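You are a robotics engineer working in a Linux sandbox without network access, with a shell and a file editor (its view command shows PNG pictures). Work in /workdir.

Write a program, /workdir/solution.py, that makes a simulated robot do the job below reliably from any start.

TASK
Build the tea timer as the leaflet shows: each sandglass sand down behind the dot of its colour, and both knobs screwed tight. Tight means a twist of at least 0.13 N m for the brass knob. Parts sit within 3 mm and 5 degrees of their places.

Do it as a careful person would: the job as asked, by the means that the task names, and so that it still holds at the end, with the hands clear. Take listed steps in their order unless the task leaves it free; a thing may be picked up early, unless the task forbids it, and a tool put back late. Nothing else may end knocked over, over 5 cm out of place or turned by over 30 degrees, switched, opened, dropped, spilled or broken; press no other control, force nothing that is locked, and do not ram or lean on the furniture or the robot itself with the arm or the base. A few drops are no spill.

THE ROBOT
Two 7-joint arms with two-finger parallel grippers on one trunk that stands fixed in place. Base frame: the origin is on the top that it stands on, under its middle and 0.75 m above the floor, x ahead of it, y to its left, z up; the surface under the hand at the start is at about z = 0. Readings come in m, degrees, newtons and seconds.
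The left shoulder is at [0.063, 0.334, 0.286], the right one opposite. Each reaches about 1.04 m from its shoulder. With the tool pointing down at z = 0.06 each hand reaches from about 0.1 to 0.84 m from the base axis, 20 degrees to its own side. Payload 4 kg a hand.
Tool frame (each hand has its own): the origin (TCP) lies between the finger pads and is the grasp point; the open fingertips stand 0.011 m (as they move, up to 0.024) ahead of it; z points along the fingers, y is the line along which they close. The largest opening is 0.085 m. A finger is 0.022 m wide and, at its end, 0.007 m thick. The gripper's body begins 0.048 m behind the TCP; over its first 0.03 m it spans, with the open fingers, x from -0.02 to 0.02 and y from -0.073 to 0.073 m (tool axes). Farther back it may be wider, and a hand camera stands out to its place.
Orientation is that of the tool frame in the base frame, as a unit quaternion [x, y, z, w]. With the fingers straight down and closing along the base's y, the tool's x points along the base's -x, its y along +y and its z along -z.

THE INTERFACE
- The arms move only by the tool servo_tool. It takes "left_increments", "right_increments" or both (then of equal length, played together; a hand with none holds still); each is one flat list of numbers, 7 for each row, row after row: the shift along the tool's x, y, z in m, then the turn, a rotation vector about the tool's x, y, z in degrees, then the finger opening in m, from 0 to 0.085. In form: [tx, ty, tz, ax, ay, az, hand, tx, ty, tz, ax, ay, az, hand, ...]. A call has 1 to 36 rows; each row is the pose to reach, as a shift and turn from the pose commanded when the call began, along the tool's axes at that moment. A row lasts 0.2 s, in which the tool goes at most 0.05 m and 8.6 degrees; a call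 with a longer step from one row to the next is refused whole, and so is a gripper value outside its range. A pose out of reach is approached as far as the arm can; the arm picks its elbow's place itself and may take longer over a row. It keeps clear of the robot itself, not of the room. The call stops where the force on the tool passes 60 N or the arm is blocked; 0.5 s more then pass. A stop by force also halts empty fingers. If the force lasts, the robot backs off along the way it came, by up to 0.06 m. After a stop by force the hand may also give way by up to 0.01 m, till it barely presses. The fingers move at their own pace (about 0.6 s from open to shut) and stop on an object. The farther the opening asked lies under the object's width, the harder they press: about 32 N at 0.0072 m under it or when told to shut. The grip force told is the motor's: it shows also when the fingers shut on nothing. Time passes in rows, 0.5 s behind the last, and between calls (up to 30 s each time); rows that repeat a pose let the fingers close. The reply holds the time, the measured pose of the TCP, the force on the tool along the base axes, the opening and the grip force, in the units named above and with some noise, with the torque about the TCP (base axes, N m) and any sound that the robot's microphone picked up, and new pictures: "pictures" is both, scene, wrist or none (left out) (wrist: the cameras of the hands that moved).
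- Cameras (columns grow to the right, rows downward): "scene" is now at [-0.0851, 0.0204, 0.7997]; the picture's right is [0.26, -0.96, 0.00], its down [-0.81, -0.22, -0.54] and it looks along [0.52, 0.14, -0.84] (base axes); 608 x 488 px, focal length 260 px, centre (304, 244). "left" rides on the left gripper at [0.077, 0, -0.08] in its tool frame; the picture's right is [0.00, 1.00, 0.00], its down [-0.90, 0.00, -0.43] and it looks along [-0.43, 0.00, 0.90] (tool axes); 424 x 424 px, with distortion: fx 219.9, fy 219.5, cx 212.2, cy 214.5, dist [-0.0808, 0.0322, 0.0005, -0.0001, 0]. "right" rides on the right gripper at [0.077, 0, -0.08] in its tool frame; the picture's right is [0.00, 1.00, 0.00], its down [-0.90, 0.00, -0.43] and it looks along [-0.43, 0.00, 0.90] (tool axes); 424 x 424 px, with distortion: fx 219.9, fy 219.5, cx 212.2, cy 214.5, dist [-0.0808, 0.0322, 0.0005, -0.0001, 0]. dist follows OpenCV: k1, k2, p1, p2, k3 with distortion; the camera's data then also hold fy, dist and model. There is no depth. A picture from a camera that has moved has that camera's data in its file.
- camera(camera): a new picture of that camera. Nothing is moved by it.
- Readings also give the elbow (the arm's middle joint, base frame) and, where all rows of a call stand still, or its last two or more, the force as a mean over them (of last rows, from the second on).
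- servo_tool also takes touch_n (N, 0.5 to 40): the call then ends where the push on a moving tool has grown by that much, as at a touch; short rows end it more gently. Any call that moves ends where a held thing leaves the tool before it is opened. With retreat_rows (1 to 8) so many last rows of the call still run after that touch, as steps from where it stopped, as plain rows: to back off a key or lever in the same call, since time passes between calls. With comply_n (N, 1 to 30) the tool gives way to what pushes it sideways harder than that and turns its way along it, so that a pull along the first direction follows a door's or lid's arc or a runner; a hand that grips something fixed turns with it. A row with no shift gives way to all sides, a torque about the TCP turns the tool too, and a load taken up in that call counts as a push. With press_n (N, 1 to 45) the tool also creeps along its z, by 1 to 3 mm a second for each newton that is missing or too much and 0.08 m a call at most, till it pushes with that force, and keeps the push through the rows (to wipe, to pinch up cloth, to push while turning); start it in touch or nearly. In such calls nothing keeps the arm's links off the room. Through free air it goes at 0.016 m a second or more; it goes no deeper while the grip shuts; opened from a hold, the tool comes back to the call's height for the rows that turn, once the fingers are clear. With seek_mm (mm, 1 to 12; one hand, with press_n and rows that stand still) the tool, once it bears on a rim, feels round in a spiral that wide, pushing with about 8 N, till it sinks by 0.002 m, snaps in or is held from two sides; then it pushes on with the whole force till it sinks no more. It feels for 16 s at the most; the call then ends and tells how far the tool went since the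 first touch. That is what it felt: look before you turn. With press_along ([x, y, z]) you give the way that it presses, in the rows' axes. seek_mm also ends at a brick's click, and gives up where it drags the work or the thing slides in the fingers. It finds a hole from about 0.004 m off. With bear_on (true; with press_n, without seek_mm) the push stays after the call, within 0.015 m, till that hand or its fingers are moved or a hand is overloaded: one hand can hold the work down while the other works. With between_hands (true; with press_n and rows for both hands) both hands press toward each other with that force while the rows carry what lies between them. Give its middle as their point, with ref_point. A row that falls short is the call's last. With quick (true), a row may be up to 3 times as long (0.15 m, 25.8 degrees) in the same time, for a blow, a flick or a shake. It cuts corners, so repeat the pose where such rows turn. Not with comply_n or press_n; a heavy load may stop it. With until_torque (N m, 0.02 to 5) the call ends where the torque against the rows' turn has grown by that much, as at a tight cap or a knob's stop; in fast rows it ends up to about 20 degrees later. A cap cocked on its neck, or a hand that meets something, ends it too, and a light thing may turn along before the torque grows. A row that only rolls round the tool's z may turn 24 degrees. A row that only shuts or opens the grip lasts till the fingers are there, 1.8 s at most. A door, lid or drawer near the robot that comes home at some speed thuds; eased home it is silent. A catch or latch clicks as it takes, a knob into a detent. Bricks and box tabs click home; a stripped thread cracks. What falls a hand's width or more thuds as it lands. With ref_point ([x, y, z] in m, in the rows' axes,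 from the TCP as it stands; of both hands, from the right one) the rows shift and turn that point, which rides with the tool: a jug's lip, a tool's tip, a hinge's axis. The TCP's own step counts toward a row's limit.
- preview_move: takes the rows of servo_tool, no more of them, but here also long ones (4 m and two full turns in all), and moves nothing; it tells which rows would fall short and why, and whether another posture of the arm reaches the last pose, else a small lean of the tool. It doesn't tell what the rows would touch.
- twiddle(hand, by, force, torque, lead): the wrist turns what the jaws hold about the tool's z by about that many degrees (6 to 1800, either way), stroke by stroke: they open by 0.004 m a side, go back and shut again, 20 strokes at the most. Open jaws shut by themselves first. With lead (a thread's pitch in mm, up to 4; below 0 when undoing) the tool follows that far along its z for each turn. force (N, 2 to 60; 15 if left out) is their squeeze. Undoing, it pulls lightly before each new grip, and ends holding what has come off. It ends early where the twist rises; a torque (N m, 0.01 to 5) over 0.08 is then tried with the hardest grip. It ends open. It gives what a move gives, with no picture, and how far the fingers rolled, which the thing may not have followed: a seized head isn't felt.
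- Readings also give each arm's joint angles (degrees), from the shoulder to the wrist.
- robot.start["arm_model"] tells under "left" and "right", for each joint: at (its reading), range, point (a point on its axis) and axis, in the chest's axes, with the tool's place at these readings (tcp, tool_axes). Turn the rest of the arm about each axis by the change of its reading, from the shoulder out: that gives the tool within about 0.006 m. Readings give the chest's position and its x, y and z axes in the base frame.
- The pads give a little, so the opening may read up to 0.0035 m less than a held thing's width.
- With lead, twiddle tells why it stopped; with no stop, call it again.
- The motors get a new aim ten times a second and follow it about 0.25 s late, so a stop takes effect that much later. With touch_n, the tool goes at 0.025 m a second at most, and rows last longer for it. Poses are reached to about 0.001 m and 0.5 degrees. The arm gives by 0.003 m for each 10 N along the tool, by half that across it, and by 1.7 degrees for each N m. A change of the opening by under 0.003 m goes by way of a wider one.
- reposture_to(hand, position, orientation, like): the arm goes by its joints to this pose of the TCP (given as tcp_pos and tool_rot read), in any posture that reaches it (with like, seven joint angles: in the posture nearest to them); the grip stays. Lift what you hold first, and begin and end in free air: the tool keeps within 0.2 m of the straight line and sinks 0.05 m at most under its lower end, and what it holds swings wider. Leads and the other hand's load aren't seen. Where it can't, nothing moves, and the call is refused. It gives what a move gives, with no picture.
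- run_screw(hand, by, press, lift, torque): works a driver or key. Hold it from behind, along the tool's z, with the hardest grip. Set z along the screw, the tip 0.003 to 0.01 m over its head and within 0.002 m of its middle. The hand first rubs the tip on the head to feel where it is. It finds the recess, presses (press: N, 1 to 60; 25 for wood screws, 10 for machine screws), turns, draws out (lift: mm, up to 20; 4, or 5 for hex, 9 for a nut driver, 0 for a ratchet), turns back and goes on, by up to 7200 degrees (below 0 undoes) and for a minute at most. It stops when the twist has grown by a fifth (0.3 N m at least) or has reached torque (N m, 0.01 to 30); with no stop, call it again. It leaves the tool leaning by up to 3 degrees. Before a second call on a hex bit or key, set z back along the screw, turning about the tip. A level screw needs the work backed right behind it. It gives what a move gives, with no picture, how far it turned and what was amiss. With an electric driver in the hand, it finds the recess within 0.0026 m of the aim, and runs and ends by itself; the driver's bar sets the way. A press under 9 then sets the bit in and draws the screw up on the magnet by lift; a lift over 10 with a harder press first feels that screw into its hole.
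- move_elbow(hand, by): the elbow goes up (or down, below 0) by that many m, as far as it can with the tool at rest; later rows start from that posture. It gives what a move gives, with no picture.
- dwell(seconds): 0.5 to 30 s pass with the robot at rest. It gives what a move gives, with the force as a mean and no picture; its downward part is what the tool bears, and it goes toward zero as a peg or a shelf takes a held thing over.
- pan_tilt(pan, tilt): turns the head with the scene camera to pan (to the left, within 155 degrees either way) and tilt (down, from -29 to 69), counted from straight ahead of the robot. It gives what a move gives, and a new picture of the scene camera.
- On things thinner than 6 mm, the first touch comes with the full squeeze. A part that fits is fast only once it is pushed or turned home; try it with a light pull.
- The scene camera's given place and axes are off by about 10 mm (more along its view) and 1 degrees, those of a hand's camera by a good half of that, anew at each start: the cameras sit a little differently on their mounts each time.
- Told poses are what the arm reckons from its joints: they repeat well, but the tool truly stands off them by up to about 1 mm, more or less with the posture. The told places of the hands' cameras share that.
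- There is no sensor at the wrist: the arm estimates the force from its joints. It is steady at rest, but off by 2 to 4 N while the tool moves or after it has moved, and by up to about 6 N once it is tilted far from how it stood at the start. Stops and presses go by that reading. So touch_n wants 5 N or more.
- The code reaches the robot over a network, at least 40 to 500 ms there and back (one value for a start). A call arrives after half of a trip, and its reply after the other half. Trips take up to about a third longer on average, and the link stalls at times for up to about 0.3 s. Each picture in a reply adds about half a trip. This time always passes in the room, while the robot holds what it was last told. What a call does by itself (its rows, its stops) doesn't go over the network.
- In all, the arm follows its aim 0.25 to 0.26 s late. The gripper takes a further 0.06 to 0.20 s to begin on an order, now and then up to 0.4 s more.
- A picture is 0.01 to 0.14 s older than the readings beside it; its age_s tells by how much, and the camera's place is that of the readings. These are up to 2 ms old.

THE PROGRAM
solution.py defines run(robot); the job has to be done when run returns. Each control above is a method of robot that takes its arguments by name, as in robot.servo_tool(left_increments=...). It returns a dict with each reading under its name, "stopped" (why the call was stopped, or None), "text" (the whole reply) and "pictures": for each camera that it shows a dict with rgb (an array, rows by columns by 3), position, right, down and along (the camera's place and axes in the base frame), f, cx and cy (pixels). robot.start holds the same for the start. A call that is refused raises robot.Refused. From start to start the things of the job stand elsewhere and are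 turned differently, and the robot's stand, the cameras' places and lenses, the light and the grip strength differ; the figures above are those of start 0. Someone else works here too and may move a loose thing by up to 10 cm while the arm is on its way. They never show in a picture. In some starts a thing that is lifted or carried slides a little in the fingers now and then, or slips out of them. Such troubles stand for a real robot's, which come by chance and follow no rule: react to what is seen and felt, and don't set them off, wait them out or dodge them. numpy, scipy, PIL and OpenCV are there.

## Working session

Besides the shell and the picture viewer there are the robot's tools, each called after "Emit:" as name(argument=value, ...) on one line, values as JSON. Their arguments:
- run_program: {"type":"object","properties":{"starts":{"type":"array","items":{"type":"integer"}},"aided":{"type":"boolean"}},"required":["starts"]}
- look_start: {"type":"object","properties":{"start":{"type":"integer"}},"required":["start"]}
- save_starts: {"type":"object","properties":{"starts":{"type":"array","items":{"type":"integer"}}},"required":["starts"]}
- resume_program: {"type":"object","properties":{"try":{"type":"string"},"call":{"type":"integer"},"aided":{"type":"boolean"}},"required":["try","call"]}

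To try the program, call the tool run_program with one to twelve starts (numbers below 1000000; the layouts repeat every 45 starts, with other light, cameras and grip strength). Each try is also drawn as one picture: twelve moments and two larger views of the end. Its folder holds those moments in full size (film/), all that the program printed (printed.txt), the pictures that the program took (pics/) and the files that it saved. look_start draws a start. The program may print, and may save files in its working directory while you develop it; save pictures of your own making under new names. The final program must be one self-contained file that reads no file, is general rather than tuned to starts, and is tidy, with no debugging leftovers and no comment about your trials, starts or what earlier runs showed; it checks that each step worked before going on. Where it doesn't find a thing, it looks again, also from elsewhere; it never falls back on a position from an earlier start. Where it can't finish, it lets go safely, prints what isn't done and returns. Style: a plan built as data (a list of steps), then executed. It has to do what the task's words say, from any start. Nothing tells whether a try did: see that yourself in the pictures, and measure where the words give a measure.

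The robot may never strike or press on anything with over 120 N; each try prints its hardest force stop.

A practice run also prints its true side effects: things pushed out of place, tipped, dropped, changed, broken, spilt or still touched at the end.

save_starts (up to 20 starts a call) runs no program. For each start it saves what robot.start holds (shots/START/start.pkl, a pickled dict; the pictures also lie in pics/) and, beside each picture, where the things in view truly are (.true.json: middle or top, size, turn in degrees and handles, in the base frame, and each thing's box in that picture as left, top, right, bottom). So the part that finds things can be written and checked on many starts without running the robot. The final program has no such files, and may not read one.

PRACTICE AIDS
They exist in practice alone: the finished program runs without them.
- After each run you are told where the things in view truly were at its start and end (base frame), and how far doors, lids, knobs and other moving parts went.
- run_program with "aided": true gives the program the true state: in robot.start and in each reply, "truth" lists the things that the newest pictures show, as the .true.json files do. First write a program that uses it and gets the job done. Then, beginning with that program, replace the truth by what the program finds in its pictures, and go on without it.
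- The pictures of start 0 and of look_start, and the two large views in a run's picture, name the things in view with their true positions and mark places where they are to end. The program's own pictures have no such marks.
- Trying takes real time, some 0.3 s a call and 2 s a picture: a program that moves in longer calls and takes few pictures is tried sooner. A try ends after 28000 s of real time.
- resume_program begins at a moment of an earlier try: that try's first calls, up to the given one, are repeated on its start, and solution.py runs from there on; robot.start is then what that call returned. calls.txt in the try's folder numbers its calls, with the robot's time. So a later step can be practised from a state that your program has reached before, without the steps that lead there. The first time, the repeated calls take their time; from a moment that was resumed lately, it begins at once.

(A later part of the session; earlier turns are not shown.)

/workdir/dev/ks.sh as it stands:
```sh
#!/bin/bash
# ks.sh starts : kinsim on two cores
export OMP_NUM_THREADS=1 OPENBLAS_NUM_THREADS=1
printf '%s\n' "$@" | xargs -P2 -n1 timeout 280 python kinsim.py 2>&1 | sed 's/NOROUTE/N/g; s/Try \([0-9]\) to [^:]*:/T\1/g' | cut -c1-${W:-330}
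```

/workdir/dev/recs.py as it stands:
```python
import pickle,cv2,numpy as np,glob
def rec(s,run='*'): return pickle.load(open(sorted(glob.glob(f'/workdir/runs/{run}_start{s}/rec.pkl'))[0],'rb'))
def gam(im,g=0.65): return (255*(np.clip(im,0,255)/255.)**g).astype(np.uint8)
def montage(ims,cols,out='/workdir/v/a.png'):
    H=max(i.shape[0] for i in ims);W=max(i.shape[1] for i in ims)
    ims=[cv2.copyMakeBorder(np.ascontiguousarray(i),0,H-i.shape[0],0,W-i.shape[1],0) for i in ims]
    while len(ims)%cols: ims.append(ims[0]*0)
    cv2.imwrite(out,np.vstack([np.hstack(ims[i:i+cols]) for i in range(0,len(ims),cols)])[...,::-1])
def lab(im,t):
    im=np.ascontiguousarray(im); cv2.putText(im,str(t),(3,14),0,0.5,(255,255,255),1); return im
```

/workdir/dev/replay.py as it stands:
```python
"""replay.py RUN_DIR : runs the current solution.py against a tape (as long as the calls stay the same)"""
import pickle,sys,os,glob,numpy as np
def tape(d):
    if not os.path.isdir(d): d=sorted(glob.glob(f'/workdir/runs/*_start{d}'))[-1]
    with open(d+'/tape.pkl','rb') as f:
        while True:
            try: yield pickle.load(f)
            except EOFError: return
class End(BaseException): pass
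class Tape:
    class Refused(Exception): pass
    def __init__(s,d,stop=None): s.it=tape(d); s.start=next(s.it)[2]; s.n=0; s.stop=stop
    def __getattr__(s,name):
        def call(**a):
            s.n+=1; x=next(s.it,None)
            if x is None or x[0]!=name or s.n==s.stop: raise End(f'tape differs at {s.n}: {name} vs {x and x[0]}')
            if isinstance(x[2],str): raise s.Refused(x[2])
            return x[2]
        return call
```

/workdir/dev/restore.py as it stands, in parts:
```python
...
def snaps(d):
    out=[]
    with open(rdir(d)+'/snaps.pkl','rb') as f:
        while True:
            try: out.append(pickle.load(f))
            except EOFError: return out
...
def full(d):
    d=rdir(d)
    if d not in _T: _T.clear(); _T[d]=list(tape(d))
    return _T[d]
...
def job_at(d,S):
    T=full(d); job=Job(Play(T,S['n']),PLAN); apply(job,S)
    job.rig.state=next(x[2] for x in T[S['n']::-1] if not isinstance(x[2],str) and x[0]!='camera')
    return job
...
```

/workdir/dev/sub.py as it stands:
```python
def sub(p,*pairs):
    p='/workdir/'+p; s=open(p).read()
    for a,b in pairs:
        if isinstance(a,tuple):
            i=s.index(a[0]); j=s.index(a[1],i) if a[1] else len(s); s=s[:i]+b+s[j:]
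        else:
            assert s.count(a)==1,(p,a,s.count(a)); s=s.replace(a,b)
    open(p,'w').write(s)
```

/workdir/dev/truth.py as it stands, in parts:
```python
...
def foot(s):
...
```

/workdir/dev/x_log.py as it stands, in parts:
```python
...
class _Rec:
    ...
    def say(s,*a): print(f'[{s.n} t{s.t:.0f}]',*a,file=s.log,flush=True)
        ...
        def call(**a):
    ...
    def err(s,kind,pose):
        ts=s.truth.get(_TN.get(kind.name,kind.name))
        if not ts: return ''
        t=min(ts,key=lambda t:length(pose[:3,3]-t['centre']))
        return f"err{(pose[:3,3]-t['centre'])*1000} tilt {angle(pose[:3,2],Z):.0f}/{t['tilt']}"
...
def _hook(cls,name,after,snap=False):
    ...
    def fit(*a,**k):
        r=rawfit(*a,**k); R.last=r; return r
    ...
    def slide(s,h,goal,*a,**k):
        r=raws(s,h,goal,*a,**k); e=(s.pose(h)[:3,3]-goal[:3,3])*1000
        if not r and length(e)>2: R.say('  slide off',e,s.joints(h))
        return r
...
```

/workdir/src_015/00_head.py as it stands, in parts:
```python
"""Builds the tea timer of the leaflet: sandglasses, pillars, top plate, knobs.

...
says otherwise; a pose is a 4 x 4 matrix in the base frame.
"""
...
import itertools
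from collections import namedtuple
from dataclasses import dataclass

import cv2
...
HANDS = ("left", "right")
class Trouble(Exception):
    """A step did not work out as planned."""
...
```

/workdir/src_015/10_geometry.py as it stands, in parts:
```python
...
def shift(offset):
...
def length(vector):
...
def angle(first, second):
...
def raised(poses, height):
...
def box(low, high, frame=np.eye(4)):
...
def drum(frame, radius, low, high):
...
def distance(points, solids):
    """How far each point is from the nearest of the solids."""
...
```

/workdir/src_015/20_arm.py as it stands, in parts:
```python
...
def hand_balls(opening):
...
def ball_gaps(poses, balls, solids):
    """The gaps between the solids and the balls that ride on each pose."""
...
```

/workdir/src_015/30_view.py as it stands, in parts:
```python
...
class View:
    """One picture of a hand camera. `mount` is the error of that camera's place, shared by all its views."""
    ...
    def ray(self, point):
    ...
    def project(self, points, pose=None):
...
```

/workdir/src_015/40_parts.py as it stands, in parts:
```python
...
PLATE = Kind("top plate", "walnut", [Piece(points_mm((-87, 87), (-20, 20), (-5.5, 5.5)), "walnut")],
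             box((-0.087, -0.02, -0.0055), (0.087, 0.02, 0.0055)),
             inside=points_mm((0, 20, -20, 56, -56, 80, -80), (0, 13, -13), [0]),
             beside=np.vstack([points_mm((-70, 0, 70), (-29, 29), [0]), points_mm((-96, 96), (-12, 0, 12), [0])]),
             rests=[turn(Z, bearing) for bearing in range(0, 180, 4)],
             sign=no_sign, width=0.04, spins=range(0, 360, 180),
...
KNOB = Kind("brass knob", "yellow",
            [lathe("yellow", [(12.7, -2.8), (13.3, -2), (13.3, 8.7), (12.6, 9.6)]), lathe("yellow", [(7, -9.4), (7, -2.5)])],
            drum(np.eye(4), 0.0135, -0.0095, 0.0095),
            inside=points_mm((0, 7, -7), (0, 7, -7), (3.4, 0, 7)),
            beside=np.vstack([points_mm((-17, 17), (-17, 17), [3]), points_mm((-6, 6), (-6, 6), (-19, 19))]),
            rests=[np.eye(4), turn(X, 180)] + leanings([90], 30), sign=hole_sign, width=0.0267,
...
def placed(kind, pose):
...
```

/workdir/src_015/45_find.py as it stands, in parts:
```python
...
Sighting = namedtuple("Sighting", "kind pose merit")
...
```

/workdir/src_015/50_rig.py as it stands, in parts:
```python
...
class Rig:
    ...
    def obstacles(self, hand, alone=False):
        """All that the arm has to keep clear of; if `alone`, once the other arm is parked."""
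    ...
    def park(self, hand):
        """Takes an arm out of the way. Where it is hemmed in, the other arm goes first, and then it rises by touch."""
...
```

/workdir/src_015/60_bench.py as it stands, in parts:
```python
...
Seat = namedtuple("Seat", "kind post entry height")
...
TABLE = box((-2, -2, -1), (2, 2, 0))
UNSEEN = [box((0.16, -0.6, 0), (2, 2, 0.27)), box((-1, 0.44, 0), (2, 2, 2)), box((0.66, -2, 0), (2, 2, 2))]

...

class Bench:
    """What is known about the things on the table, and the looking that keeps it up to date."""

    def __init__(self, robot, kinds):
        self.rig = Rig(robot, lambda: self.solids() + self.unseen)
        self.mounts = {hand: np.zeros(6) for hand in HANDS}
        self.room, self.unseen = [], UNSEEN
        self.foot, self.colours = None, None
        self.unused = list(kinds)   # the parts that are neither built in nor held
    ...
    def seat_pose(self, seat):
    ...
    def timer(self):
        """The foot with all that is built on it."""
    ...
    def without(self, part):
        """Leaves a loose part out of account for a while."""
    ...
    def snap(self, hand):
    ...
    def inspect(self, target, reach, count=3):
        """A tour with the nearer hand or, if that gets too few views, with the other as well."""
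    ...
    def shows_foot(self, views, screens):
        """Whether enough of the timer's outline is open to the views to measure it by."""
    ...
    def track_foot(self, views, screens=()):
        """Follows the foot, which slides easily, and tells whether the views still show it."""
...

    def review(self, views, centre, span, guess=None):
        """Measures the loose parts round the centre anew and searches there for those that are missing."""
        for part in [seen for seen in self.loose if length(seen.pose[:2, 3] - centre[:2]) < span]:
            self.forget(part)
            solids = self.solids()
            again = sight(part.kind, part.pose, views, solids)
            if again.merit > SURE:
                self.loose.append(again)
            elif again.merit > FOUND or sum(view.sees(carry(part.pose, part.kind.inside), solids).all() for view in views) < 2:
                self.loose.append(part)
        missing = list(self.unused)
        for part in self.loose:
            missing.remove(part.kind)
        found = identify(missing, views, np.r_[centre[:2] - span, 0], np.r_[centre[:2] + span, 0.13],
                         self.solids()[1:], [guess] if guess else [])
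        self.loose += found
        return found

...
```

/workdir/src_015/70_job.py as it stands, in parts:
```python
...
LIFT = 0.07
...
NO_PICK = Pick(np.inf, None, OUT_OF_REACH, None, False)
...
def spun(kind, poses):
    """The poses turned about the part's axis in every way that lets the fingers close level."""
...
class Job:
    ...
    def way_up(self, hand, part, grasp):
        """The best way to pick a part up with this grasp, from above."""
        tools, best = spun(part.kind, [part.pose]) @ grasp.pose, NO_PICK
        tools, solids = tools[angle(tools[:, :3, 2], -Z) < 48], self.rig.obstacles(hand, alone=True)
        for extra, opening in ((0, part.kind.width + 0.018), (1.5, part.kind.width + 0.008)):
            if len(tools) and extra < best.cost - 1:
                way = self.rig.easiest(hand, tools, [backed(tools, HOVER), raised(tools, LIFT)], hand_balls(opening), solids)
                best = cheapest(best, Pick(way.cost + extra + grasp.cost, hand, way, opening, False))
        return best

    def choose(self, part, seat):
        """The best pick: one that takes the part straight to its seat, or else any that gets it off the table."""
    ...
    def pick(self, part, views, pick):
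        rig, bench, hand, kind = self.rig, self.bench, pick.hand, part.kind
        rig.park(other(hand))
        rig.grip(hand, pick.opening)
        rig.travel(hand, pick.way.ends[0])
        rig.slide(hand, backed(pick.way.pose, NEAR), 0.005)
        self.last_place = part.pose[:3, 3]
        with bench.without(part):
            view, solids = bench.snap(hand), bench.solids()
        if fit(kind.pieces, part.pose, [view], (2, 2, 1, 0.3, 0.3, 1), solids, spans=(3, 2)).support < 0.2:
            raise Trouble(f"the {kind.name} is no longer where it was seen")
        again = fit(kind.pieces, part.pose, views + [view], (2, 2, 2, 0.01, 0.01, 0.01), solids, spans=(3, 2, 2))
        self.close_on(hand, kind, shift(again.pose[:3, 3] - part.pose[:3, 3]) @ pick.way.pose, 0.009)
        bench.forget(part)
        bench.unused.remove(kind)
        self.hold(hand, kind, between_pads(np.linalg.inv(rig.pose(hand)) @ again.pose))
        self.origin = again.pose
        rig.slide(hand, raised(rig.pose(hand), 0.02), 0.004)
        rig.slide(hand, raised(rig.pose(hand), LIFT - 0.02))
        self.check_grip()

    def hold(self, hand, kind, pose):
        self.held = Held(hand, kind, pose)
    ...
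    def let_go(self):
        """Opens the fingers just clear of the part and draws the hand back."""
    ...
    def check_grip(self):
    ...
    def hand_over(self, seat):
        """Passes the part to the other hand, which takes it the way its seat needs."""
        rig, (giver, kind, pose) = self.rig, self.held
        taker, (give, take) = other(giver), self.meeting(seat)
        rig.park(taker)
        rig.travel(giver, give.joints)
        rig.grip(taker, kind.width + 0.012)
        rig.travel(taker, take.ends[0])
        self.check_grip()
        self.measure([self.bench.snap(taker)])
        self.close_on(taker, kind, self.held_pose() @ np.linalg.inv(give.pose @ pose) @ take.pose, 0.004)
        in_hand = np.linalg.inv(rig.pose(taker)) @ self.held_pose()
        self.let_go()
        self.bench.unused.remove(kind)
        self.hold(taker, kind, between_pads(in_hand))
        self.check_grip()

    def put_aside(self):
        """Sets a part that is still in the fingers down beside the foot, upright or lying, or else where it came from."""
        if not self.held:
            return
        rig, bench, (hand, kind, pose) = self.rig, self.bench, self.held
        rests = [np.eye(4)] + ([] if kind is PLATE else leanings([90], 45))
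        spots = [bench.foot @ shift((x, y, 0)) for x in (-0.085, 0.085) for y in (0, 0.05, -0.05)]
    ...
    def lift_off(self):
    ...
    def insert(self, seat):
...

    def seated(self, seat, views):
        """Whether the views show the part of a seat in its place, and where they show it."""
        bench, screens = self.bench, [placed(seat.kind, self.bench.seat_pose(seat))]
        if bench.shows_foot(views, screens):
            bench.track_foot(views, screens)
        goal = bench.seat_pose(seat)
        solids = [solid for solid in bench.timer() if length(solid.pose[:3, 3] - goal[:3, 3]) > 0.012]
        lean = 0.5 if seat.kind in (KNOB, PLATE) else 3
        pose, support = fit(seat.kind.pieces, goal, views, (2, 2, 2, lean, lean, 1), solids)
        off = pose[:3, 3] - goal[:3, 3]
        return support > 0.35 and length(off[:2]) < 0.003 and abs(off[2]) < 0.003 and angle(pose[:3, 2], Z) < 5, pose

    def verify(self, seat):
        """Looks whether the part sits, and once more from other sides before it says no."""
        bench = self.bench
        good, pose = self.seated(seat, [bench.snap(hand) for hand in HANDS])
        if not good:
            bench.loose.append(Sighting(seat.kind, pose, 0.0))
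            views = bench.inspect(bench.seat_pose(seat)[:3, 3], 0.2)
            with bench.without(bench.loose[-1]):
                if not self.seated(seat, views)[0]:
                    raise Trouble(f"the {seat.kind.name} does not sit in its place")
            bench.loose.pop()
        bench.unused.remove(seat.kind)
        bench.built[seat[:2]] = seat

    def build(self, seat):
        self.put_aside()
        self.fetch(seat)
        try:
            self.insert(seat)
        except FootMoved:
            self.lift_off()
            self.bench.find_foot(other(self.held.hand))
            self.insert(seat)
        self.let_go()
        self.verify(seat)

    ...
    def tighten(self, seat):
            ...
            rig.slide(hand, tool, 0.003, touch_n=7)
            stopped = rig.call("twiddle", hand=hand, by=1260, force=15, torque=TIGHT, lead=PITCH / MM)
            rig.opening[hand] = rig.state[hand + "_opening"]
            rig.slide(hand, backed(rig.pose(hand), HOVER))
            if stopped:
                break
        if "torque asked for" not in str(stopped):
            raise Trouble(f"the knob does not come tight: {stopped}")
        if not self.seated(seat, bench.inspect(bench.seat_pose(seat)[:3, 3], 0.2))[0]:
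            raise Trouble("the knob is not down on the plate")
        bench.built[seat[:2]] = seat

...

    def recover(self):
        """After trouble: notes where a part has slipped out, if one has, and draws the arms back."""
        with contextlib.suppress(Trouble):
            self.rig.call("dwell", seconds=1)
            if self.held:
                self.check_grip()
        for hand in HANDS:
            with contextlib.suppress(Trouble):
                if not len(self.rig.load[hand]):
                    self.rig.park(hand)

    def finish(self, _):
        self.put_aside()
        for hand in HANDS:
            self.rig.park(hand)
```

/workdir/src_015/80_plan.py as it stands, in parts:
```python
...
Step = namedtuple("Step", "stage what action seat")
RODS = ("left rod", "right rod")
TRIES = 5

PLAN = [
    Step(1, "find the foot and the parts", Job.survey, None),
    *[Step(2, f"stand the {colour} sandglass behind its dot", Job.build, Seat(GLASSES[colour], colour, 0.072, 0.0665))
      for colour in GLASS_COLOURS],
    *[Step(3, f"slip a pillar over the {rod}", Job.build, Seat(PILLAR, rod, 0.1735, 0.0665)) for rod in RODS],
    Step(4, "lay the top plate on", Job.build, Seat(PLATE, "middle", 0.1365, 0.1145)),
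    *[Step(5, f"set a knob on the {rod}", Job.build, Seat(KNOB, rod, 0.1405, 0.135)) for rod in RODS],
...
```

```bash
cd /workdir && cat src/30_view.py src/45_find.py
```

```text
# ---------------------------------------------------------------- pictures

def ramp(value, low, high):
    return np.clip((value - low) / (high - low), 0, 1)


def sample(image, pixels):
    grid = pixels.astype(np.float32).reshape(len(pixels), -1, 2)
    return cv2.remap(image, grid, None, cv2.INTER_LINEAR).reshape(pixels.shape[:-1] + image.shape[2:])


def finger_blocks(opening):
    """Corner points, in the tool frame, of the parts of a gripper that stand in its camera's view."""
    half, tip = opening / 2, fingertip(opening)
    sections = [(0.011, half, half + 0.008, tip), (0.011, half, half + 0.0145, tip - 0.007),
                (0.011, half, half + 0.016, tip - 0.036), (0.02, half + 0.001, half + 0.034, tip - 0.044),
                (0.02, half + 0.001, half + 0.036, tip - 0.054), (0.02, 0.008, 0.075, -0.075)]
    blocks = [np.array([(x * wide, side * y, z) for wide, *ys, z in pair for x in (-1, 1) for y in ys])
              for pair in zip(sections, sections[1:]) for side in (-1, 1)]
    return blocks + [np.array(list(itertools.product((-0.02, 0.02), (-0.04, 0.04), (-0.05, -0.075))))]


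class View:
    """One picture of a hand camera. `mount` is the error of that camera's place, shared by all its views."""

    def __init__(self, picture, mount, grippers):
        self.mount = mount
        self.sway = 0.5 * MM  # how far the camera may be from where it is reckoned to be
        self.fringe = 0.0     # by how many pixels light and shade may swell or shrink an outline
        self.blocks = [carry(tool, block) for tool, opening in grippers for block in finger_blocks(opening)]
        axes = Rotation.from_matrix(np.c_[picture["right"], picture["down"], picture["along"]])
        self.told = shift(picture["position"]) @ spin(axes.as_rotvec())
        self.focal = np.array([picture["f"], picture["fy"]])
        self.centre = np.array([picture["cx"], picture["cy"]])
        self.distortion = picture["dist"]
        self.rgb = cv2.GaussianBlur(picture["rgb"].astype(np.float32), (0, 0), 0.6)
        self.mask_fingers()
        self.tints, self.colours = self._colours()

    def mask_fingers(self):
        self.free = np.ones(self.rgb.shape[:2], np.float32)
        for block in self.blocks:
            cv2.fillConvexPoly(self.free, cv2.convexHull(self.project(block).round().astype(np.int32)), 0)

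    def _colours(self):
        """How far each pixel leans to a colour, and how well it fits that material."""
        smooth = cv2.GaussianBlur(self.rgb, (0, 0), 0.7) + 4
        red, green, blue = np.moveaxis(np.log(smooth), -1, 0)
        redness = 0.91 * (red - green) + 0.41 * (blue - green)
        redness -= np.median(redness[self.free > 0])
        warmth = 0.41 * (red - green) - 0.91 * (blue - green)
        shade = 1 - ramp(red, np.log(22), np.log(130))  # shade makes a colour warmer, but hardly redder
        tints = {"green": -redness - 0.35 * warmth, "red": redness - 0.3 * warmth,
                 "yellow": warmth - 0.55 * shade, "light": red}
        pure_red = ramp(tints["red"], 0.12, 0.35)
        return tints, {"green": ramp(tints["green"], 0.0, 0.25) * ramp(-redness, 0.1, 0.3),
                       "red": pure_red,
                       "yellow": ramp(tints["yellow"], 0.45, 0.8) * ramp(-redness, -0.15, -0.02),
                       "walnut": ramp(redness - 0.08 * shade ** 4, 0.02, 0.1) * (1 - pure_red)}

    @property
    def pose(self):
        return self.told @ nudge(self.mount)

    def ray(self, point):
        return unit(point - self.pose[:3, 3])

    def project(self, points, pose=None):
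        pose = self.pose if pose is None else pose
        x, y, z = np.moveaxis(carry(np.linalg.inv(pose), points), -1, 0)
        z = np.maximum(z, 0.3 * np.hypot(x, y) + 1e-6)
        x, y = x / z, y / z
        k1, k2, p1, p2, k3 = self.distortion
        r = x * x + y * y
        gain = 1 + r * (k1 + r * (k2 + r * k3))
        bent = [x * gain + 2 * p1 * x * y + p2 * (r + 2 * x * x), y * gain + p1 * (r + 2 * y * y) + 2 * p2 * x * y]
        return np.stack(bent, -1) * self.focal + self.centre

    def sees(self, points, solids):
        """Which of the points lie in the picture, behind neither the fingers nor the solids."""
        rays = unit(self.pose[:3, 3] - points)[:, None] * np.arange(0.004, 0.16, 0.008)[:, None]
        return (sample(self.free, self.project(points)) > 0.99) & (distance(points[:, None] + rays, solids).min(1) > 0)


# A convex piece of a thing: its corner points and its material (None for clear glass).
Piece = namedtuple("Piece", "points colour")
# The pose that fits a thing's outline to the pictures, and how much of that outline they bear out.
Fit = namedtuple("Fit", "pose support")


def lathe(colour, profile, x=0.0, y=0.0):
    """A round piece from its (radius, height) profile in mm."""
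    around = np.linspace(0, 2 * np.pi, 24, endpoint=False)
    rings = [np.c_[x + r * np.cos(around), y + r * np.sin(around), np.full(24, z)] for r, z in profile]
    return Piece(np.vstack(rings) * MM, colour)


def silhouette(view, piece, pose):
    """The corners of a piece's outline, their pixels, and the sides that lead on from them."""
    pixels = view.project(carry(pose, piece.points))
    order = cv2.convexHull(pixels.astype(np.float32), returnPoints=False)[:, 0]
    return piece.points[order], pixels[order], np.roll(pixels[order], -1, 0) - pixels[order]


def outward(sides):
    return unit(sides[:, ::-1] * (1, -1))


def beyond(pixels, shape):
    """How far outside a silhouette the pixels lie."""
    return np.sum((pixels[:, None] - shape[1]) * outward(shape[2]), -1).max(1)


def outline(view, pieces, pose, solids):
    """For each piece, the points of its outline that the view sees, and their outward normals in pixels."""
    shapes = [silhouette(view, piece, pose) for piece in pieces]
    depths = [length(carry(pose, piece.points).mean(0) - view.pose[:3, 3]) for piece in pieces]
    for piece, (corners, _, sides), depth in zip(pieces, shapes, depths):
        marks = np.r_[0, np.cumsum(length(sides))]
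        if piece.colour is None or not 10 < marks[-1] < 2500:
            continue
        place = np.interp(np.arange(0, marks[-1], 2.5), marks, np.arange(len(marks)))
        side = place.astype(int)
        points = corners[side] + (place - side)[:, None] * (np.roll(corners, -1, 0) - corners)[side]
        pixels = view.project(carry(pose, points))
        keep = view.sees(carry(pose, points), solids)
        for cover, shape, cover_depth in zip(pieces, shapes, depths):
            if cover is not piece and (cover.colour == piece.colour or cover_depth < depth):
                keep &= beyond(pixels, shape) > 0.7
        if keep.any():
            yield points[keep], outward(sides)[side[keep]], piece.colour


def find_edges(view, pixels, normals, colour, span):
    """Where, within `span` pixels along each normal, the colour ends, and how clearly."""
    steps = np.arange(-span - 3, span + 3.1, 0.5)
    lines = pixels[:, None] + normals[:, None] * steps[:, None]
    drop = ndimage.correlate1d(sample(view.colours[colour], lines), np.repeat([0.2, 0, -0.2], [5, 1, 5]), axis=1)
    contrast = length(np.gradient(sample(view.rgb, lines), axis=1))
    contrast /= contrast.max(1, keepdims=True) + 1e-3
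    score = np.maximum(drop, 0) * contrast * np.exp(-0.5 * (steps / (span + 1)) ** 2)
    rows, best = np.arange(len(pixels)), np.argmax(score[:, 6:-6], 1) + 6
    before, peak, after = (score[rows, best + k] for k in (-1, 0, 1))
    offset = steps[best] + np.clip(0.25 * (after - before) / (2 * peak - before - after + 1e-6), -0.5, 0.5)
    clear = ramp(drop[rows, best], 0.15, 0.5) * sample(view.free, lines[rows, best + 2])
    return pixels + normals * offset[:, None], clear


def fit(pieces, pose, views, spread, solids=(), frame=None, spans=(6, 4, 3, 2, 2), mount=None):
    """Draws a thing's outline onto the edges in the views.

    `spread` tells how far the pose may be off, along and about the axes of `frame` (mm and
    degrees). With `mount`, that camera error is corrected as well, in place.
    """
    frame = shift(pose[:3, 3]) if frame is None else frame
    local = np.linalg.inv(frame) @ pose
    mount_spread = np.zeros(6) if mount is None else np.repeat([6.0, 0.5], 3)
    scale = np.r_[spread, mount_spread] * np.tile(np.repeat([MM, np.radians(1)], 3), 2)
    state = np.zeros(12 + 4 * len(views))  # the thing's pose, the mount, each view's sway and fringe
    if mount is not None:
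        state[6:12] = mount / scale[6:]
    trials = np.vstack([np.zeros(16), np.eye(16) * 1e-3])
    support = 0.0
    for span in spans:
        slopes, gaps, weights = [], [], []
        for number, view in enumerate(views):
            used = np.r_[:12, 12 + 4 * number:16 + 4 * number]
            values = (state[used] + trials) * np.r_[scale, np.full(3, view.sway), view.fringe]
            poses = shift(values[:, 12:15]) @ frame @ nudge(values[:, :6]) @ local
            cameras = view.told @ nudge(values[:, 6:12]) if view.mount is mount else view.pose
            for points, normals, colour in outline(view, pieces, poses[0], solids):
                pixels = view.project(carry(poses, points), cameras) + values[:, 15:, None] * normals
                edges, clear = find_edges(view, pixels[0], normals, colour, span)
                slopes.append(np.zeros((len(points), len(state))))
                slopes[-1][:, used] = np.sum((pixels[1:] - pixels[0]) * normals, -1).T / 1e-3
                gaps.append(np.sum((edges - pixels[0]) * normals, -1))
                weights.append(clear)
        if not slopes:
            return Fit(pose, 0.0)
        slopes, gaps, weights = np.vstack(slopes), np.concatenate(gaps), np.concatenate(weights)
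        step = np.zeros(len(state))
        for _ in range(5):
            robust = slopes.T * (weights / (1 + ((gaps - slopes @ step) / (0.3 * span + 0.1)) ** 2) ** 2)
            step = np.linalg.solve(robust @ slopes + np.eye(len(state)), robust @ gaps - state)
        state += step
        support = np.sum(weights / (1 + ((gaps - slopes @ step) / 1.2) ** 4)) / (len(gaps) + 10)
        if mount is not None:
            mount[:] = state[6:12] * scale[6:]
    return Fit(frame @ nudge(state[:6] * scale[:6]) @ local, support)


def borne_out(pieces, pose, view, solids):
    """The share of a thing's outline that one view bears out."""
    return fit(pieces, pose, [view], np.full(6, 1e-3), solids, spans=(3, 2)).support


# ---------------------------------------------------------------- finding things

TRACKED, FOUND, SURE = 0.3, 0.45, 0.7  # shares of a thing's outline that the pictures bear out


def lattice(low, high, cell):
    return np.stack(np.meshgrid(*[np.arange(a, b + 1e-9, cell) for a, b in zip(low, high)], indexing="ij"), -1)


def spot_foot(view, centre, span):
    """The best row of three dots on the foot's level: its score, the foot's pose and the dots' colours."""
    cell = 0.002
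    grid = lattice((*(centre[:2] - span), FOOT_TOP), (*(centre[:2] + span), FOOT_TOP), cell)[:, :, 0]
    pixels = view.project(grid)
    radius = np.hypot(*np.mgrid[-8:9, -8:9])
    core, ring = radius <= 3, np.abs(radius - 7) <= 1
    blobs = {colour: cv2.filter2D(sample(view.colours[colour] * view.free, pixels), -1, core / core.sum() - ring / ring.sum())
             for colour in GLASS_COLOURS}
    best = (0.0, None, None)
    for bearing, colours in itertools.product(range(-80, 81, 4), itertools.permutations(GLASS_COLOURS)):
        facing = turn(Z, bearing)
        steps = np.round(carry(facing, DOTS - DOTS[1])[:, :2] / cell).astype(int)
        three = np.stack([np.roll(blobs[colour], -step, (0, 1)) for colour, step in zip(colours, steps)])
        score = 0.7 * three.min(0) + 0.3 * three.mean(0)
        if score.max() > best[0]:
            best = (score.max(), shift(grid.reshape(-1, 3)[np.argmax(score)]) @ facing @ shift(-DOTS[1]), colours)
    return best


def calibrate(views, foot, colours):
    """Finds how a camera sits on its mount from its views of the foot, and with that the foot's pose."""
    mount = views[0].mount
    spots = [(view, *spot_foot(view, foot[:3, 3], 0.12)) for view in views]
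    seen = [(view, view.project(carry(pose, DOTS))) for view, score, pose, order in spots if score > 0.35 and order == colours]
    if len(seen) < 3:
        return Fit(foot, 0.0)

    def moved(values):
        return foot @ shift((values[6] * MM, values[7] * MM, 0)) @ turn(Z, values[8])

    def misfit(values):
        mount[:] = values[:6] * np.repeat([0.006, 0.008], 3)
        return np.concatenate([(view.project(carry(moved(values), DOTS)) - pixels).ravel() for view, pixels in seen] + [values[:6]])

    values = least_squares(misfit, np.zeros(9), loss="soft_l1").x
    misfit(values)
    for view in views:
        view.mask_fingers()
    return fit(foot_pieces(colours), moved(values), views, (5, 5, 0.5, 0.1, 0.1, 3), mount=mount)


# A part as it was seen, and how much speaks for it.
Sighting = namedtuple("Sighting", "kind pose merit")


def sight(kind, pose, views, solids):
    """Fits a part that rests near the pose. Standing upright and a bottom that shows both speak for it."""
    lean = 0.3 if abs(pose[2, 2]) > 0.999 else 15
    pose, support = fit(kind.pieces, pose, views, (8, 8, 8, lean, lean, 15), solids)
    sign = np.mean([kind.sign(kind, pose, view, solids) for view in views])
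    if kind.sign is sand_sign and sign < -0.5 * (pose[2, 2] > 0.9):
        pose, sign = pose @ turn(X, 180), -sign
    return Sighting(kind, pose, support + 0.06 * (pose[2, 2] > 0.999) + 0.15 * sign)


def search(kind, views, low, high, solids):
    """Fits of a part to the spots between two corners that show its colour in the views."""
    cell = 0.004
    grid = lattice(low, high, cell).astype(np.float32)
    total, count = 0.0, 0.0
    for view in views:
        pixels = view.project(grid)
        both = sample(np.dstack([np.log(view.colours[kind.colour] + 0.2) * view.free, view.free]), pixels)
        total, count = total + both[..., 0], count + both[..., 1]
    volume = (np.exp(total / np.maximum(count, 1e-6)) - 0.2) * (count > 1.9)
    blobs = ndimage.gaussian_filter(volume, 1.2) - ndimage.gaussian_filter(volume, 4)
    peaks = (blobs > 0.1) & (blobs > 0.8 * ndimage.maximum_filter(blobs, 5))
    seeds = grid[peaks][np.argsort(-blobs[peaks])]
    seeds = seeds[distance(seeds, solids) > 0.006][:200000 // len(kind.rests)]
    rests = np.array(kind.rests) @ shift(-kind.inside[0])
    poses = (shift(seeds)[:, None] @ rests)[np.abs(seeds[:, 2:] + lowest(kind, rests) - 0.012) < 0.022]

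    def shown(points):
        return ndimage.map_coordinates(volume, np.moveaxis((carry(poses, points) - low) / cell, -1, 0), order=1).mean(-1)

    score = shown(kind.inside) - shown(kind.beside)
    anchors, found, least = carry(poses, kind.inside[:1])[:, 0], [], 0.15
    for _ in range(10):
        if score.max(initial=0) < least:
            break
        top = score.max()
        spot = length(anchors - anchors[np.argmax(score)]) < 0.012
        near, best = np.where(spot & (score > 0.6 * top), score, 0), None
        while near.max() > 0 and (best is None or best.merit > 0.35):
            start = poses[np.argmax(near)]
            seen = sight(kind, start, views, solids)
            best = seen if best is None or seen.merit > best.merit else best
            near[angle(poses[:, :3, 2], start[:3, 2]) < 40] = 0
        score[spot] = 0
        if best.merit > FOUND:
            found.append(best)
        if best.merit > SURE:
            least = max(least, 0.4 * top)
            score[distance(anchors, [placed(kind, best.pose)]) < 0.006] *= 0.7
    return found


def identify(wanted, views, low, high, solids, guesses):
    """Finds as many as it can of the wanted parts. Parts of one colour compete for the spots that show it."""
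    wanted, found = list(wanted), []
    for group in ([PLATE], KINDS[1:]):
        candidates = [seen for kind in group if kind in wanted for seen in search(kind, views, low, high, solids)]
        candidates = [seen for seen in candidates if np.mean(distance(carry(seen.pose, seen.kind.inside), solids) < 0) < 0.4]
        candidates += [sight(guess.kind, guess.pose, views, solids) for guess in guesses if guess.kind in group]
        for seen in sorted(candidates, key=lambda seen: -seen.merit):
            taken = distance(carry(seen.pose, seen.kind.inside), [placed(*rival[:2]) for rival in found]).min() < 0
            if seen.kind in wanted and seen.merit > FOUND and not taken:
                wanted.remove(seen.kind)
                found.append(seen)
                solids = solids + [placed(seen.kind, seen.pose)]
    return found
```

```bash
cd /workdir/dev && cat > /tmp/e1.py <<'EOF'
from sub import sub
sub('src/00_head.py',("from collections import namedtuple","from collections import Counter, namedtuple"))
sub('src/60_bench.py',
(("UNSEEN = [","class Bench"),'''# Where the arms stay out until the foot is found.
UNSEEN = [box((0.16, -0.6, 0), (2, 2, 0.27)), box((-1, 0.44, 0), (2, 2, 2)), box((0.66, -2, 0), (2, 2, 2))]


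def surroundings(place):
    """The keep-out zones of the tea corner round the place where the timer is built: walls, leaflet, cups and kettle."""
    walls = [box((-1, 0.54, 0), (2, 2, 2), place), box((0.45, -2, 0), (2, 2, 2), place)]
    leaflet = box((0.31, -0.1, 0), (1, 0.55, 0.31), place)
    cups = [drum(place @ shift((x, y, 0)), 0.041, 0, 0.073) for x in (0.174, 0.275) for y in (-0.013, 0.075)]
    kettle = [drum(place @ shift((0.218, -0.13, 0)), 0.07, 0, 0.152), box((0.155, -0.245, 0), (0.265, -0.13, 0.27), place),
              box((0.19, -0.13, 0.1), (0.26, -0.04, 0.152), place)]
    return [*walls, leaflet, *cups, *kettle]


'''),
('''    def review(self, views, centre, span, guess=None):''','''    def seated(self, seat, views):
        """Whether the views show the part of a seat in its place."""
        built, screens = self.built, [placed(seat.kind, self.seat_pose(seat))]
        self.built = {place: taken for place, taken in built.items() if place != seat[:2]}
        if self.shows_foot(views, screens):
            self.track_foot(views, screens)
        self.built, goal = built, self.seat_pose(seat)
        solids = [solid for solid in self.timer() if length(solid.pose[:3, 3] - goal[:3, 3]) > 0.012]
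        lean = 0.5 if seat.kind in (KNOB, PLATE) else 3
        pose, support = fit(seat.kind.pieces, goal, views, (2, 2, 2, lean, lean, 1), solids)
        off = pose[:3, 3] - goal[:3, 3]
        return support > 0.35 and max(length(off[:2]), abs(off[2])) < 0.003 and angle(pose[:3, 2], Z) < 5

    def verify(self, seats, views):
        """Looks whether parts sit, and once more from other sides before they count as loose again."""
        upset = [seat for seat in seats if not self.seated(seat, views)]
        upset = [seat for seat in upset if not self.seated(seat, self.inspect(self.seat_pose(seat)[:3, 3], 0.2))]
        for seat in upset:
            del self.built[seat[:2]]
            self.unused.append(seat.kind)
            self.loose.append(Sighting(seat.kind, self.seat_pose(seat), 0.0))
        if upset:
            raise Trouble("out of place: " + ", ".join(seat.kind.name for seat in upset))

    def review(self, views, centre, span, guess=None):'''))
sub('src/70_job.py',
('''        tools, best = spun(part.kind, [part.pose]) @ grasp.pose, NO_PICK
        tools, solids = tools[angle(tools[:, :3, 2], -Z) < 48], self.rig.obstacles(hand, alone=True)
''','''        tools, best = spun(part.kind, [part.pose]) @ grasp.pose, NO_PICK
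        can_shut = ball_gaps(tools, hand_balls(part.kind.width), self.bench.solids()[1:]).min(-1) > 0
        tools, solids = tools[can_shut & (angle(tools[:, :3, 2], -Z) < 48)], self.rig.obstacles(hand, alone=True)
'''),
('''        rig.slide(hand, raised(rig.pose(hand), LIFT - 0.02))
''','''        rig.slide(hand, raised(rig.pose(hand), LIFT - 0.02))
        if distance(self.origin[:3, 3], bench.timer()) < 0.005:
            self.lift_off()
'''),
(("    def seated(self, seat, views):","    def build(self, seat):"),''),
('''        self.let_go()
        self.verify(seat)
''','''        self.let_go()
        self.bench.unused.remove(seat.kind)
        self.bench.built[seat[:2]] = seat
        self.bench.verify([seat], [self.bench.snap(hand) for hand in HANDS])

    def check_row(self, _):
        """Looks whether the sandglasses and pillars still stand, for as long as no plate holds them."""
        bench, row = self.bench, list(self.bench.built.values())
        if row and all(seat.kind is not PLATE for seat in row):
            bench.verify(row, bench.inspect(bench.foot[:3, 3] + row[0].height * Z, 0.22))
'''),
("if not self.seated(seat, bench.inspect(bench.seat_pose(seat)[:3, 3], 0.2))[0]:","if not bench.seated(seat, bench.inspect(bench.seat_pose(seat)[:3, 3], 0.2)):"),
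(("    def recover(self):",None),'''    def recover(self):
        """After trouble: empties the hands, draws the arms back and looks whether the row has suffered."""
        for action in (self.settle, self.finish, self.check_row):
            with contextlib.suppress(Trouble):
                action(None)

    def settle(self, _):
        """Lets a falling part come to rest, and notes whether one has left the fingers."""
        self.rig.call("dwell", seconds=1)
        if self.held:
            self.check_grip()

    def finish(self, _):
        self.put_aside()
        for hand in HANDS:
            self.rig.park(hand)


'''))
sub('src/80_plan.py',
("TRIES = 5","TRIES = 6"),
(('    Step(4, "lay the top',None),'''    Step(4, "see that the row still stands", Job.check_row, None),
    Step(5, "lay the top plate on", Job.build, Seat(PLATE, "middle", 0.1365, 0.1145)),
    *[Step(6, f"set a knob on the {rod}", Job.build, Seat(KNOB, rod, 0.1405, 0.135)) for rod in RODS],
    *[Step(7, f"screw the knob on the {rod} tight", Job.tighten, Seat(KNOB, rod, 0.135, 0.129)) for rod in RODS],
    Step(8, "take the hands away", Job.finish, None),
]


def run(robot):
    """Works through the plan. A step that fails twice lets the others of its stage go first; one that is undone comes again."""
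    job, done, tries = Job(robot, PLAN), [], Counter()
    while pending := [step for step in PLAN if step not in done]:
        step = min(pending, key=lambda step: (step.stage, tries[step] // 2))
        try:
            step.action(job, step.seat)
            done.append(step)
        except Trouble as trouble:
            tries[step] += 1
            print(f"Try {tries[step]} to {step.what}: {trouble}.")
            job.recover()
            done = [step for step in done if not step.seat or step.seat[:2] in job.bench.built]
            if tries[step] == TRIES or isinstance(trouble, Missing):
                print("Not done: " + "; ".join(step.what for step in PLAN[:-1] if step not in done) + ".")
                return
    print("The tea timer is built.")
'''))
EOF
python - <<'EOF'
import sys; sys.path.insert(0,'/workdir/dev'); exec(open('/tmp/e1.py').read())
EOF
cd .. && python build.py dev/x_log.py && grep -n "seated\|verify" dev/x_log.py dev/restore.py dev/kinsim.py | cut -c1-200
```

```text
1655 lines
dev/x_log.py:78:    _hook(Job,'seated',lambda s,r,seat,v:R.say('seated',r[0],round(R.last.support,2),(r[1][:3,3]-s.bench.seat_pose(seat)[:3,3])*1000,R.err(seat.kind,r[1]),R.foot),True)
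dev/x_log.py:89:    for n in('insert','fetch','tighten','verify','bring','survey','build','put_aside','measure'): _hook(Job,n,lambda *a:None,True)
```

```bash
cd /workdir/dev && python - <<'EOF'
from sub import sub
sub('src/80_plan.py',('''                print("Not done: " + "; ".join(step.what for step in PLAN[:-1] if step not in done) + ".")
''','''                left = [step.what for step in PLAN if step not in done and (step.seat or tries[step])]
                print(f"Not done: {'; '.join(left)}.")
'''))
sub('dev/x_log.py',
("_hook(Job,'seated',lambda s,r,seat,v:R.say('seated',r[0],round(R.last.support,2),(r[1][:3,3]-s.bench.seat_pose(seat)[:3,3])*1000,R.err(seat.kind,r[1]),R.foot),True)",
 "_hook(Bench,'seated',lambda s,r,seat,v:R.say('seated',seat.kind.name[:3],r,round(R.last.support,2),(R.last.pose[:3,3]-s.seat_pose(seat)[:3,3])*1000,R.err(seat.kind,R.last.pose),R.foot),True)"),
("'tighten','verify','bring'","'tighten','check_row','bring'"))
EOF
cd .. && python build.py dev/x_log.py && cd dev && ./ks.sh 17 117 22 122 40 2
```

```text
1656 lines
17  | gr l35:4.3 w25/45/60 | ye l20:1.1 w25/45/45 | re r20:1.5 w30/45/35 | pi l0:0.5 w25/58/40 | pi l20:1.8 w25/70/60 | to r45:7.2 N w32/67/40 | br l0:0.5 w25/58/50 | br l20:1.6 w21/70/40 || 293c 728s 24cpu
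117  | gr r35:3.9 w25/70/0 | ye l20:1.3 w25/45/25 | re r20:1.5 w30/45/35 | pi l0:0.5 w25/58/40 | pi l20:1.8 w25/70/60 | to r45:7.2 N w32/67/40 | br l0:0.5 w25/58/50 | br l20:1.6 w21/70/40 || 292c 737s 24cpu
122  | gr r72:7.0 PASS 0.3+0.4 w30/45/5 | ye r0:0.6 w25/58/10 | re r108:7.1 PASS 0.3+0.9 w30/45/25 | pi l20:1.2 w21/45/40 | pi l0:0.5 w25/70/60 | to l0:1.7 w23/71/80 | br l0:1.2 w21/70/55 | br l0:0.5 w30/70/70 || 298c 741s 21cpu
22  | gr r90:6.3 PASS 0.4+0.4 w21/58/55 | ye r0:0.6 w25/58/10 | re r70:9.4 PASS 0.3+1.6 w30/45/25 | pi l20:1.2 w21/45/40 | pi l0:0.5 w25/70/60 | to l0:1.7 w23/71/80 | br l0:1.2 w21/70/55 | br l0:0.5 w30/70/70 || 299c 745s 22cpu
2  | gr r0:0.4 w21/70/55 | ye r0:0.4 w25/58/10 | re r0:0.6 w25/58/25 | pi l0:1.0 w25/58/40 | pi l0:0.5 w25/70/60 | to l0:0.9 w26/54/40 | br l0:0.6 w21/70/50 | br l0:0.6 w21/70/50 || 276c 680s 18cpu
40  | gr r90:6.3 PASS 0.6+0.4 w21/58/55 | ye r0:1.3 w25/58/40 | re r20:1.7 w25/58/40 | pi l0:0.9 w25/58/40 | pi l20:1.7 w30/70/45 | to l15:2.5 N w23/71/80 | br l20:1.5 w30/70/70 | br l0:0.6 w21/58/75 || 294c 755s 26cpu
```

```bash
cd /workdir/dev && cat restore.py | head -50; cat t40.py
```

```text
"""restore(dir_or_start, name, n): a Job as it was at the first snapshot `name` with call number >= n, on the tape"""
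import pickle,os,glob,sys
import lib
from lib import *
from replay import tape,End
from recs import gam,lab,montage
np.set_printoptions(precision=1,suppress=True,linewidth=220)
BY={k.name:k for k in KINDS}
TN={'pillar':'turned pillar','top plate':'walnut top plate'}
def rdir(d): return d if os.path.isdir(str(d)) else sorted(glob.glob(f'/workdir/runs/*_start{d}'))[-1]
def snaps(d):
    out=[]
    with open(rdir(d)+'/snaps.pkl','rb') as f:
        while True:
            try: out.append(pickle.load(f))
            except EOFError: return out
_T={}
def full(d):
    d=rdir(d)
    if d not in _T: _T.clear(); _T[d]=list(tape(d))
    return _T[d]
class Play:
    class Refused(Exception): pass
    def __init__(s,T,n): s.T=T; s.n=n; s.start=T[0][2]
    def __getattr__(s,name):
        def call(**a):
            s.n+=1; x=s.T[s.n] if s.n<len(s.T) else None
            if x is None or x[0]!=name: raise End(f'tape differs at {s.n}: {name} vs {x and x[0]}')
            if isinstance(x[2],str): raise s.Refused(x[2])
            return x[2]
        return call
def seat_of(t): return Seat(BY[t[0]],*t[1:])
def apply(job,S):
    b=job.bench
    for h in HANDS: b.mounts[h][:]=S['mounts'][h]
    b.room=[Solid(*x) for x in S['room']]; b.unseen=[Solid(*x) for x in S['unseen']]; b.foot=S['foot']; b.colours=S['colours']
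    b.unused=[BY[k] for k in S['unused']]; b.loose=[Sighting(BY[x[0]],*x[1:]) for x in S['loose']]
    b.built={seat_of(x)[:2]:seat_of(x) for x in S['built']}
    job.last_place=S['last']; job.origin=S.get('origin'); job.correction=S.get('correction'); job.rig.opening=dict(S['opening'])
    if S['held']: job.hold(S['held'][0],BY[S['held'][1]],S['held'][2])
def job_at(d,S):
    T=full(d); job=Job(Play(T,S['n']),PLAN); apply(job,S)
    job.rig.state=next(x[2] for x in T[S['n']::-1] if not isinstance(x[2],str) and x[0]!='camera')
    return job
def restore(d,name,n=0):
    S=next(s for s in snaps(d) if s['name']==name and s['n']>=n)
    return job_at(d,S),(seat_of(S['seat']) if S['seat'] else None)
def truth_at(d,n,kind,near):
    ts=[t for x in full(d)[max(n-1,0):n+1] if not isinstance(x[2],str) for t in x[2].get('truth') or [] if t['name']==TN.get(kind.name,kind.name)]
    return min(ts,key=lambda t:length(near-t['centre'])) if ts else None
import kinsim,sys; from kinsim import *
class Stop(BaseException): pass
raw=Job.choose
def choose(s,part,seat):
    if part.kind.name.split()[-1]==sys.argv[2]:
        with s.bench.without(part):
            for g in part.kind.grasps+part.kind.holds:
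                for h in HANDS:
                    p=s.way_up(h,part,g)
                    if np.isfinite(p.cost):
                        d=s.way_to_seat(h,np.linalg.inv(g.pose),seat)
                        print(h,g.cost,(g.pose[:3,3]*1000).round(),round(np.degrees(np.arctan2(g.pose[0,2],-g.pose[2,2]))),'up',round(p.cost,1),p.way.joints.round(),'down',round(d.cost,1))
        print()
    return raw(s,part,seat)
Job.choose=choose
kinsim.F=F=Fake(int(sys.argv[1])); kinsim.out=[]
run(F); print(' '.join(kinsim.out))
```

```bash
cd /workdir/dev && cat > t43.py <<'EOF'
"""t43.py DIR n : what choose gives now at the snapshot of the fetch's review"""
from restore import *
d=sys.argv[1]; S=next(s for s in snaps(d) if s['name']=='review' and s['n']>=int(sys.argv[2])); job=job_at(d,S)
seat=PLAN[1].seat
part=next(p for p in job.bench.loose if p.kind is seat.kind)
with job.bench.without(part):
    for g in part.kind.grasps+part.kind.holds:
        for h in HANDS:
            p=job.way_up(h,part,g)
            if np.isfinite(p.cost): print(h,g.cost,(g.pose[:3,3]*1000).round(),round(np.degrees(np.arctan2(g.pose[0,2],-g.pose[2,2]))),'up',round(p.cost,1),p.opening,p.way.pose[:3,3]*1000)
p=job.choose(part,seat); print(p.hand,p.cost,p.direct,p.way.pose[:3,3]*1000)
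EOF
python t43.py ../runs/015_start467 60
```

```text
Traceback (most recent call last):
  File "/workdir/dev/t43.py", line 5, in <module>
    part=next(p for p in job.bench.loose if p.kind is seat.kind)
StopIteration
```

```bash
cd /workdir/dev && sed -i "s/s\['name'\]=='review'/s['name']=='pick'/" t43.py && python t43.py ../runs/015_start467 55
```

```text
right 0 [ 16.   0. -36.] -90 up 1.7 0.041999999999999996 [256.6  53.2  27.3]
left 0.7 [-18.   0. -30.] 72 up 4.2 0.041999999999999996 [256.9  48.7  31.5]
right 0.7 [-18.   0. -30.] 72 up 1.8 0.041999999999999996 [256.9  48.7  31.5]
right 2.5 [16.  0. -8.] -90 up 4.1 0.041999999999999996 [258.3  27.5  38.2]
left 3 [-18.   0.  -2.] 70 up 7.6 0.041999999999999996 [258.6  22.4  42.4]
right 3 [-18.   0.  -2.] 70 up 6.3 0.041999999999999996 [258.6  22.4  42.4]
left 3 [18.  0. -2.] -70 up 6.6 0.041999999999999996 [258.6  22.4  42.4]
right 3 [18.  0. -2.] -70 up 5.9 0.041999999999999996 [258.6  22.4  42.4]
right 7.733453912550303 False [256.6  53.2  27.3]
```

```bash
cd /workdir/dev && (nohup ./ks.sh $(seq 0 44) $(seq 1000 1044) $(seq 1100 1144) > /tmp/ks_all.txt 2>&1 &) ; cat > t44.py <<'EOF'
"""t44.py dirs : the last close pictures of each run, cropped round the timer"""
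from restore import *
import cv2
ims=[]
for d in sys.argv[1:]:
    T=full(d); S=snaps(d)[-1]; best=None
    for n in range(len(T)-1,len(T)-45,-1):
        name,a,r=T[n]
        if name!='camera': continue
        p=r['pictures'][a['camera']]; v=View(p,S['mounts'][a['camera']],[]); c=S['foot'][:3,3]+0.06*Z; ray=v.ray(c)
        sc=abs(ray@S['foot'][:3,0])+0.1*(ray[0]>0)
        if length(v.pose[:3,3]-c)>0.15 and (best is None or sc>best[0]): best=(sc,n,p,v,c)
    sc,n,p,v,c=best
    u=v.project(np.array([c,c+0.05*Z])); ang=np.degrees(np.arctan2(*(u[1]-u[0])*(1,-1)))
    M=cv2.getRotationMatrix2D(tuple(map(float,u[0])),ang,2.0*length(v.pose[:3,3]-c)/0.25); M[:,2]+=np.array([210,150])-u[0]
    ims.append(lab(cv2.warpAffine(np.ascontiguousarray(gam(p['rgb'])),M,(420,300),flags=cv2.INTER_CUBIC),f"{d.split('start')[-1]} call {n}"))
montage(ims,3)
EOF
python t44.py ../runs/015_start*; grep -h "^\[.*seated True" ../runs/015_start*/log.txt | grep -o "tilt [0-9]*/[0-9A-Za-z]*" | cut -d/ -f2 | sort | uniq -c
```

```text
    120 0
```

View /workdir/v/a.png

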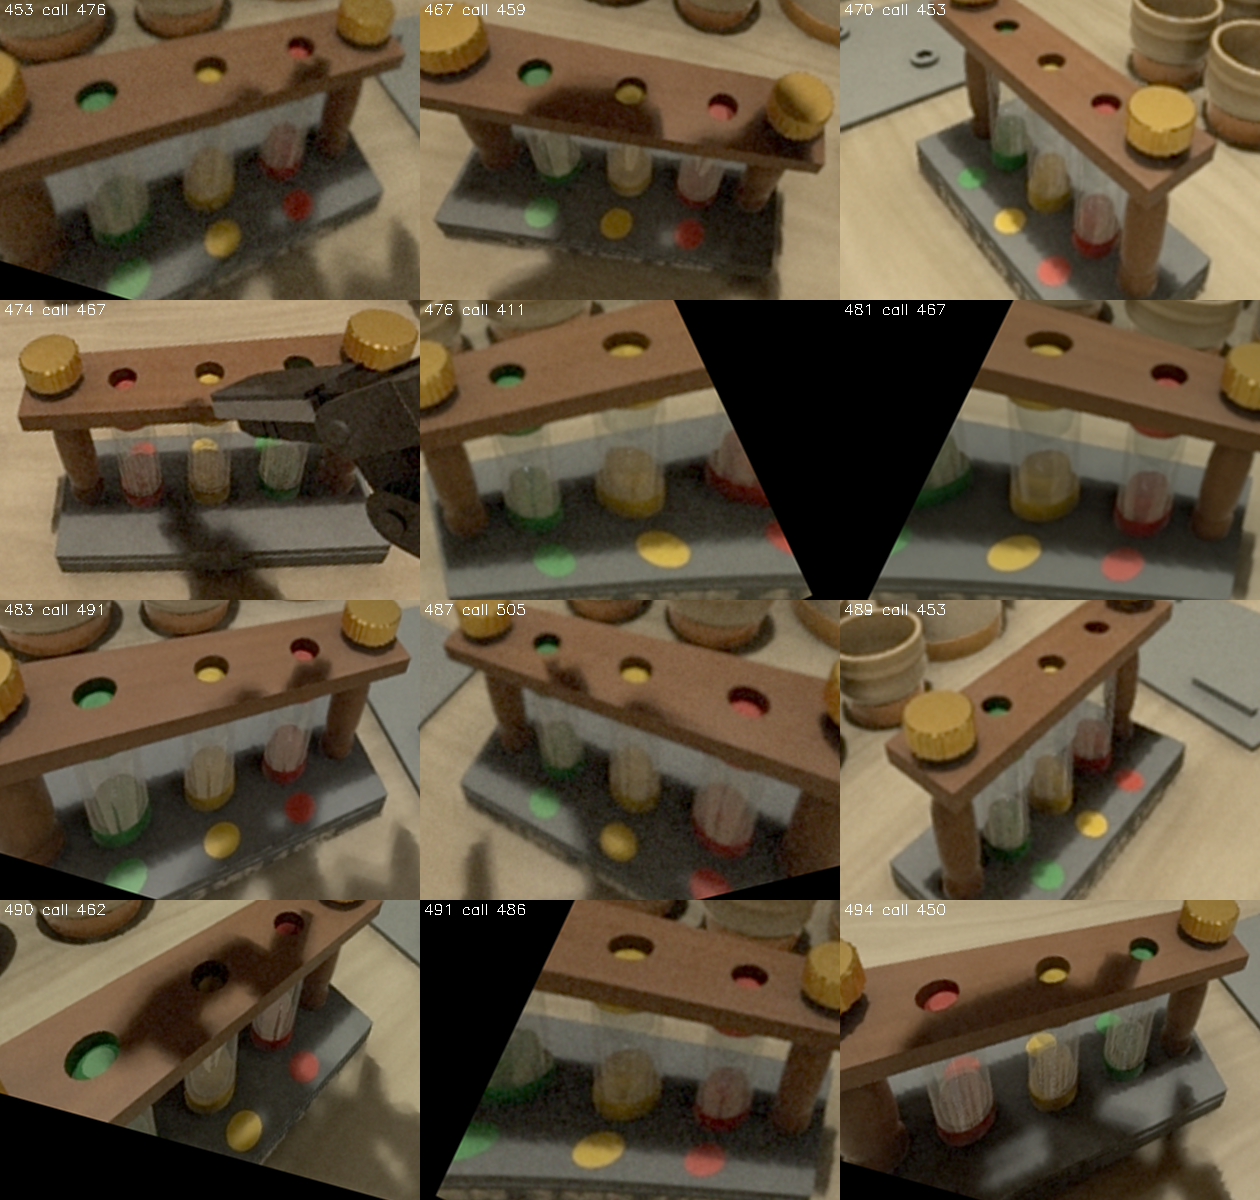

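```bash
sleep 570; wc -l /tmp/ks_all.txt
```

```text
19 /tmp/ks_all.txt
```

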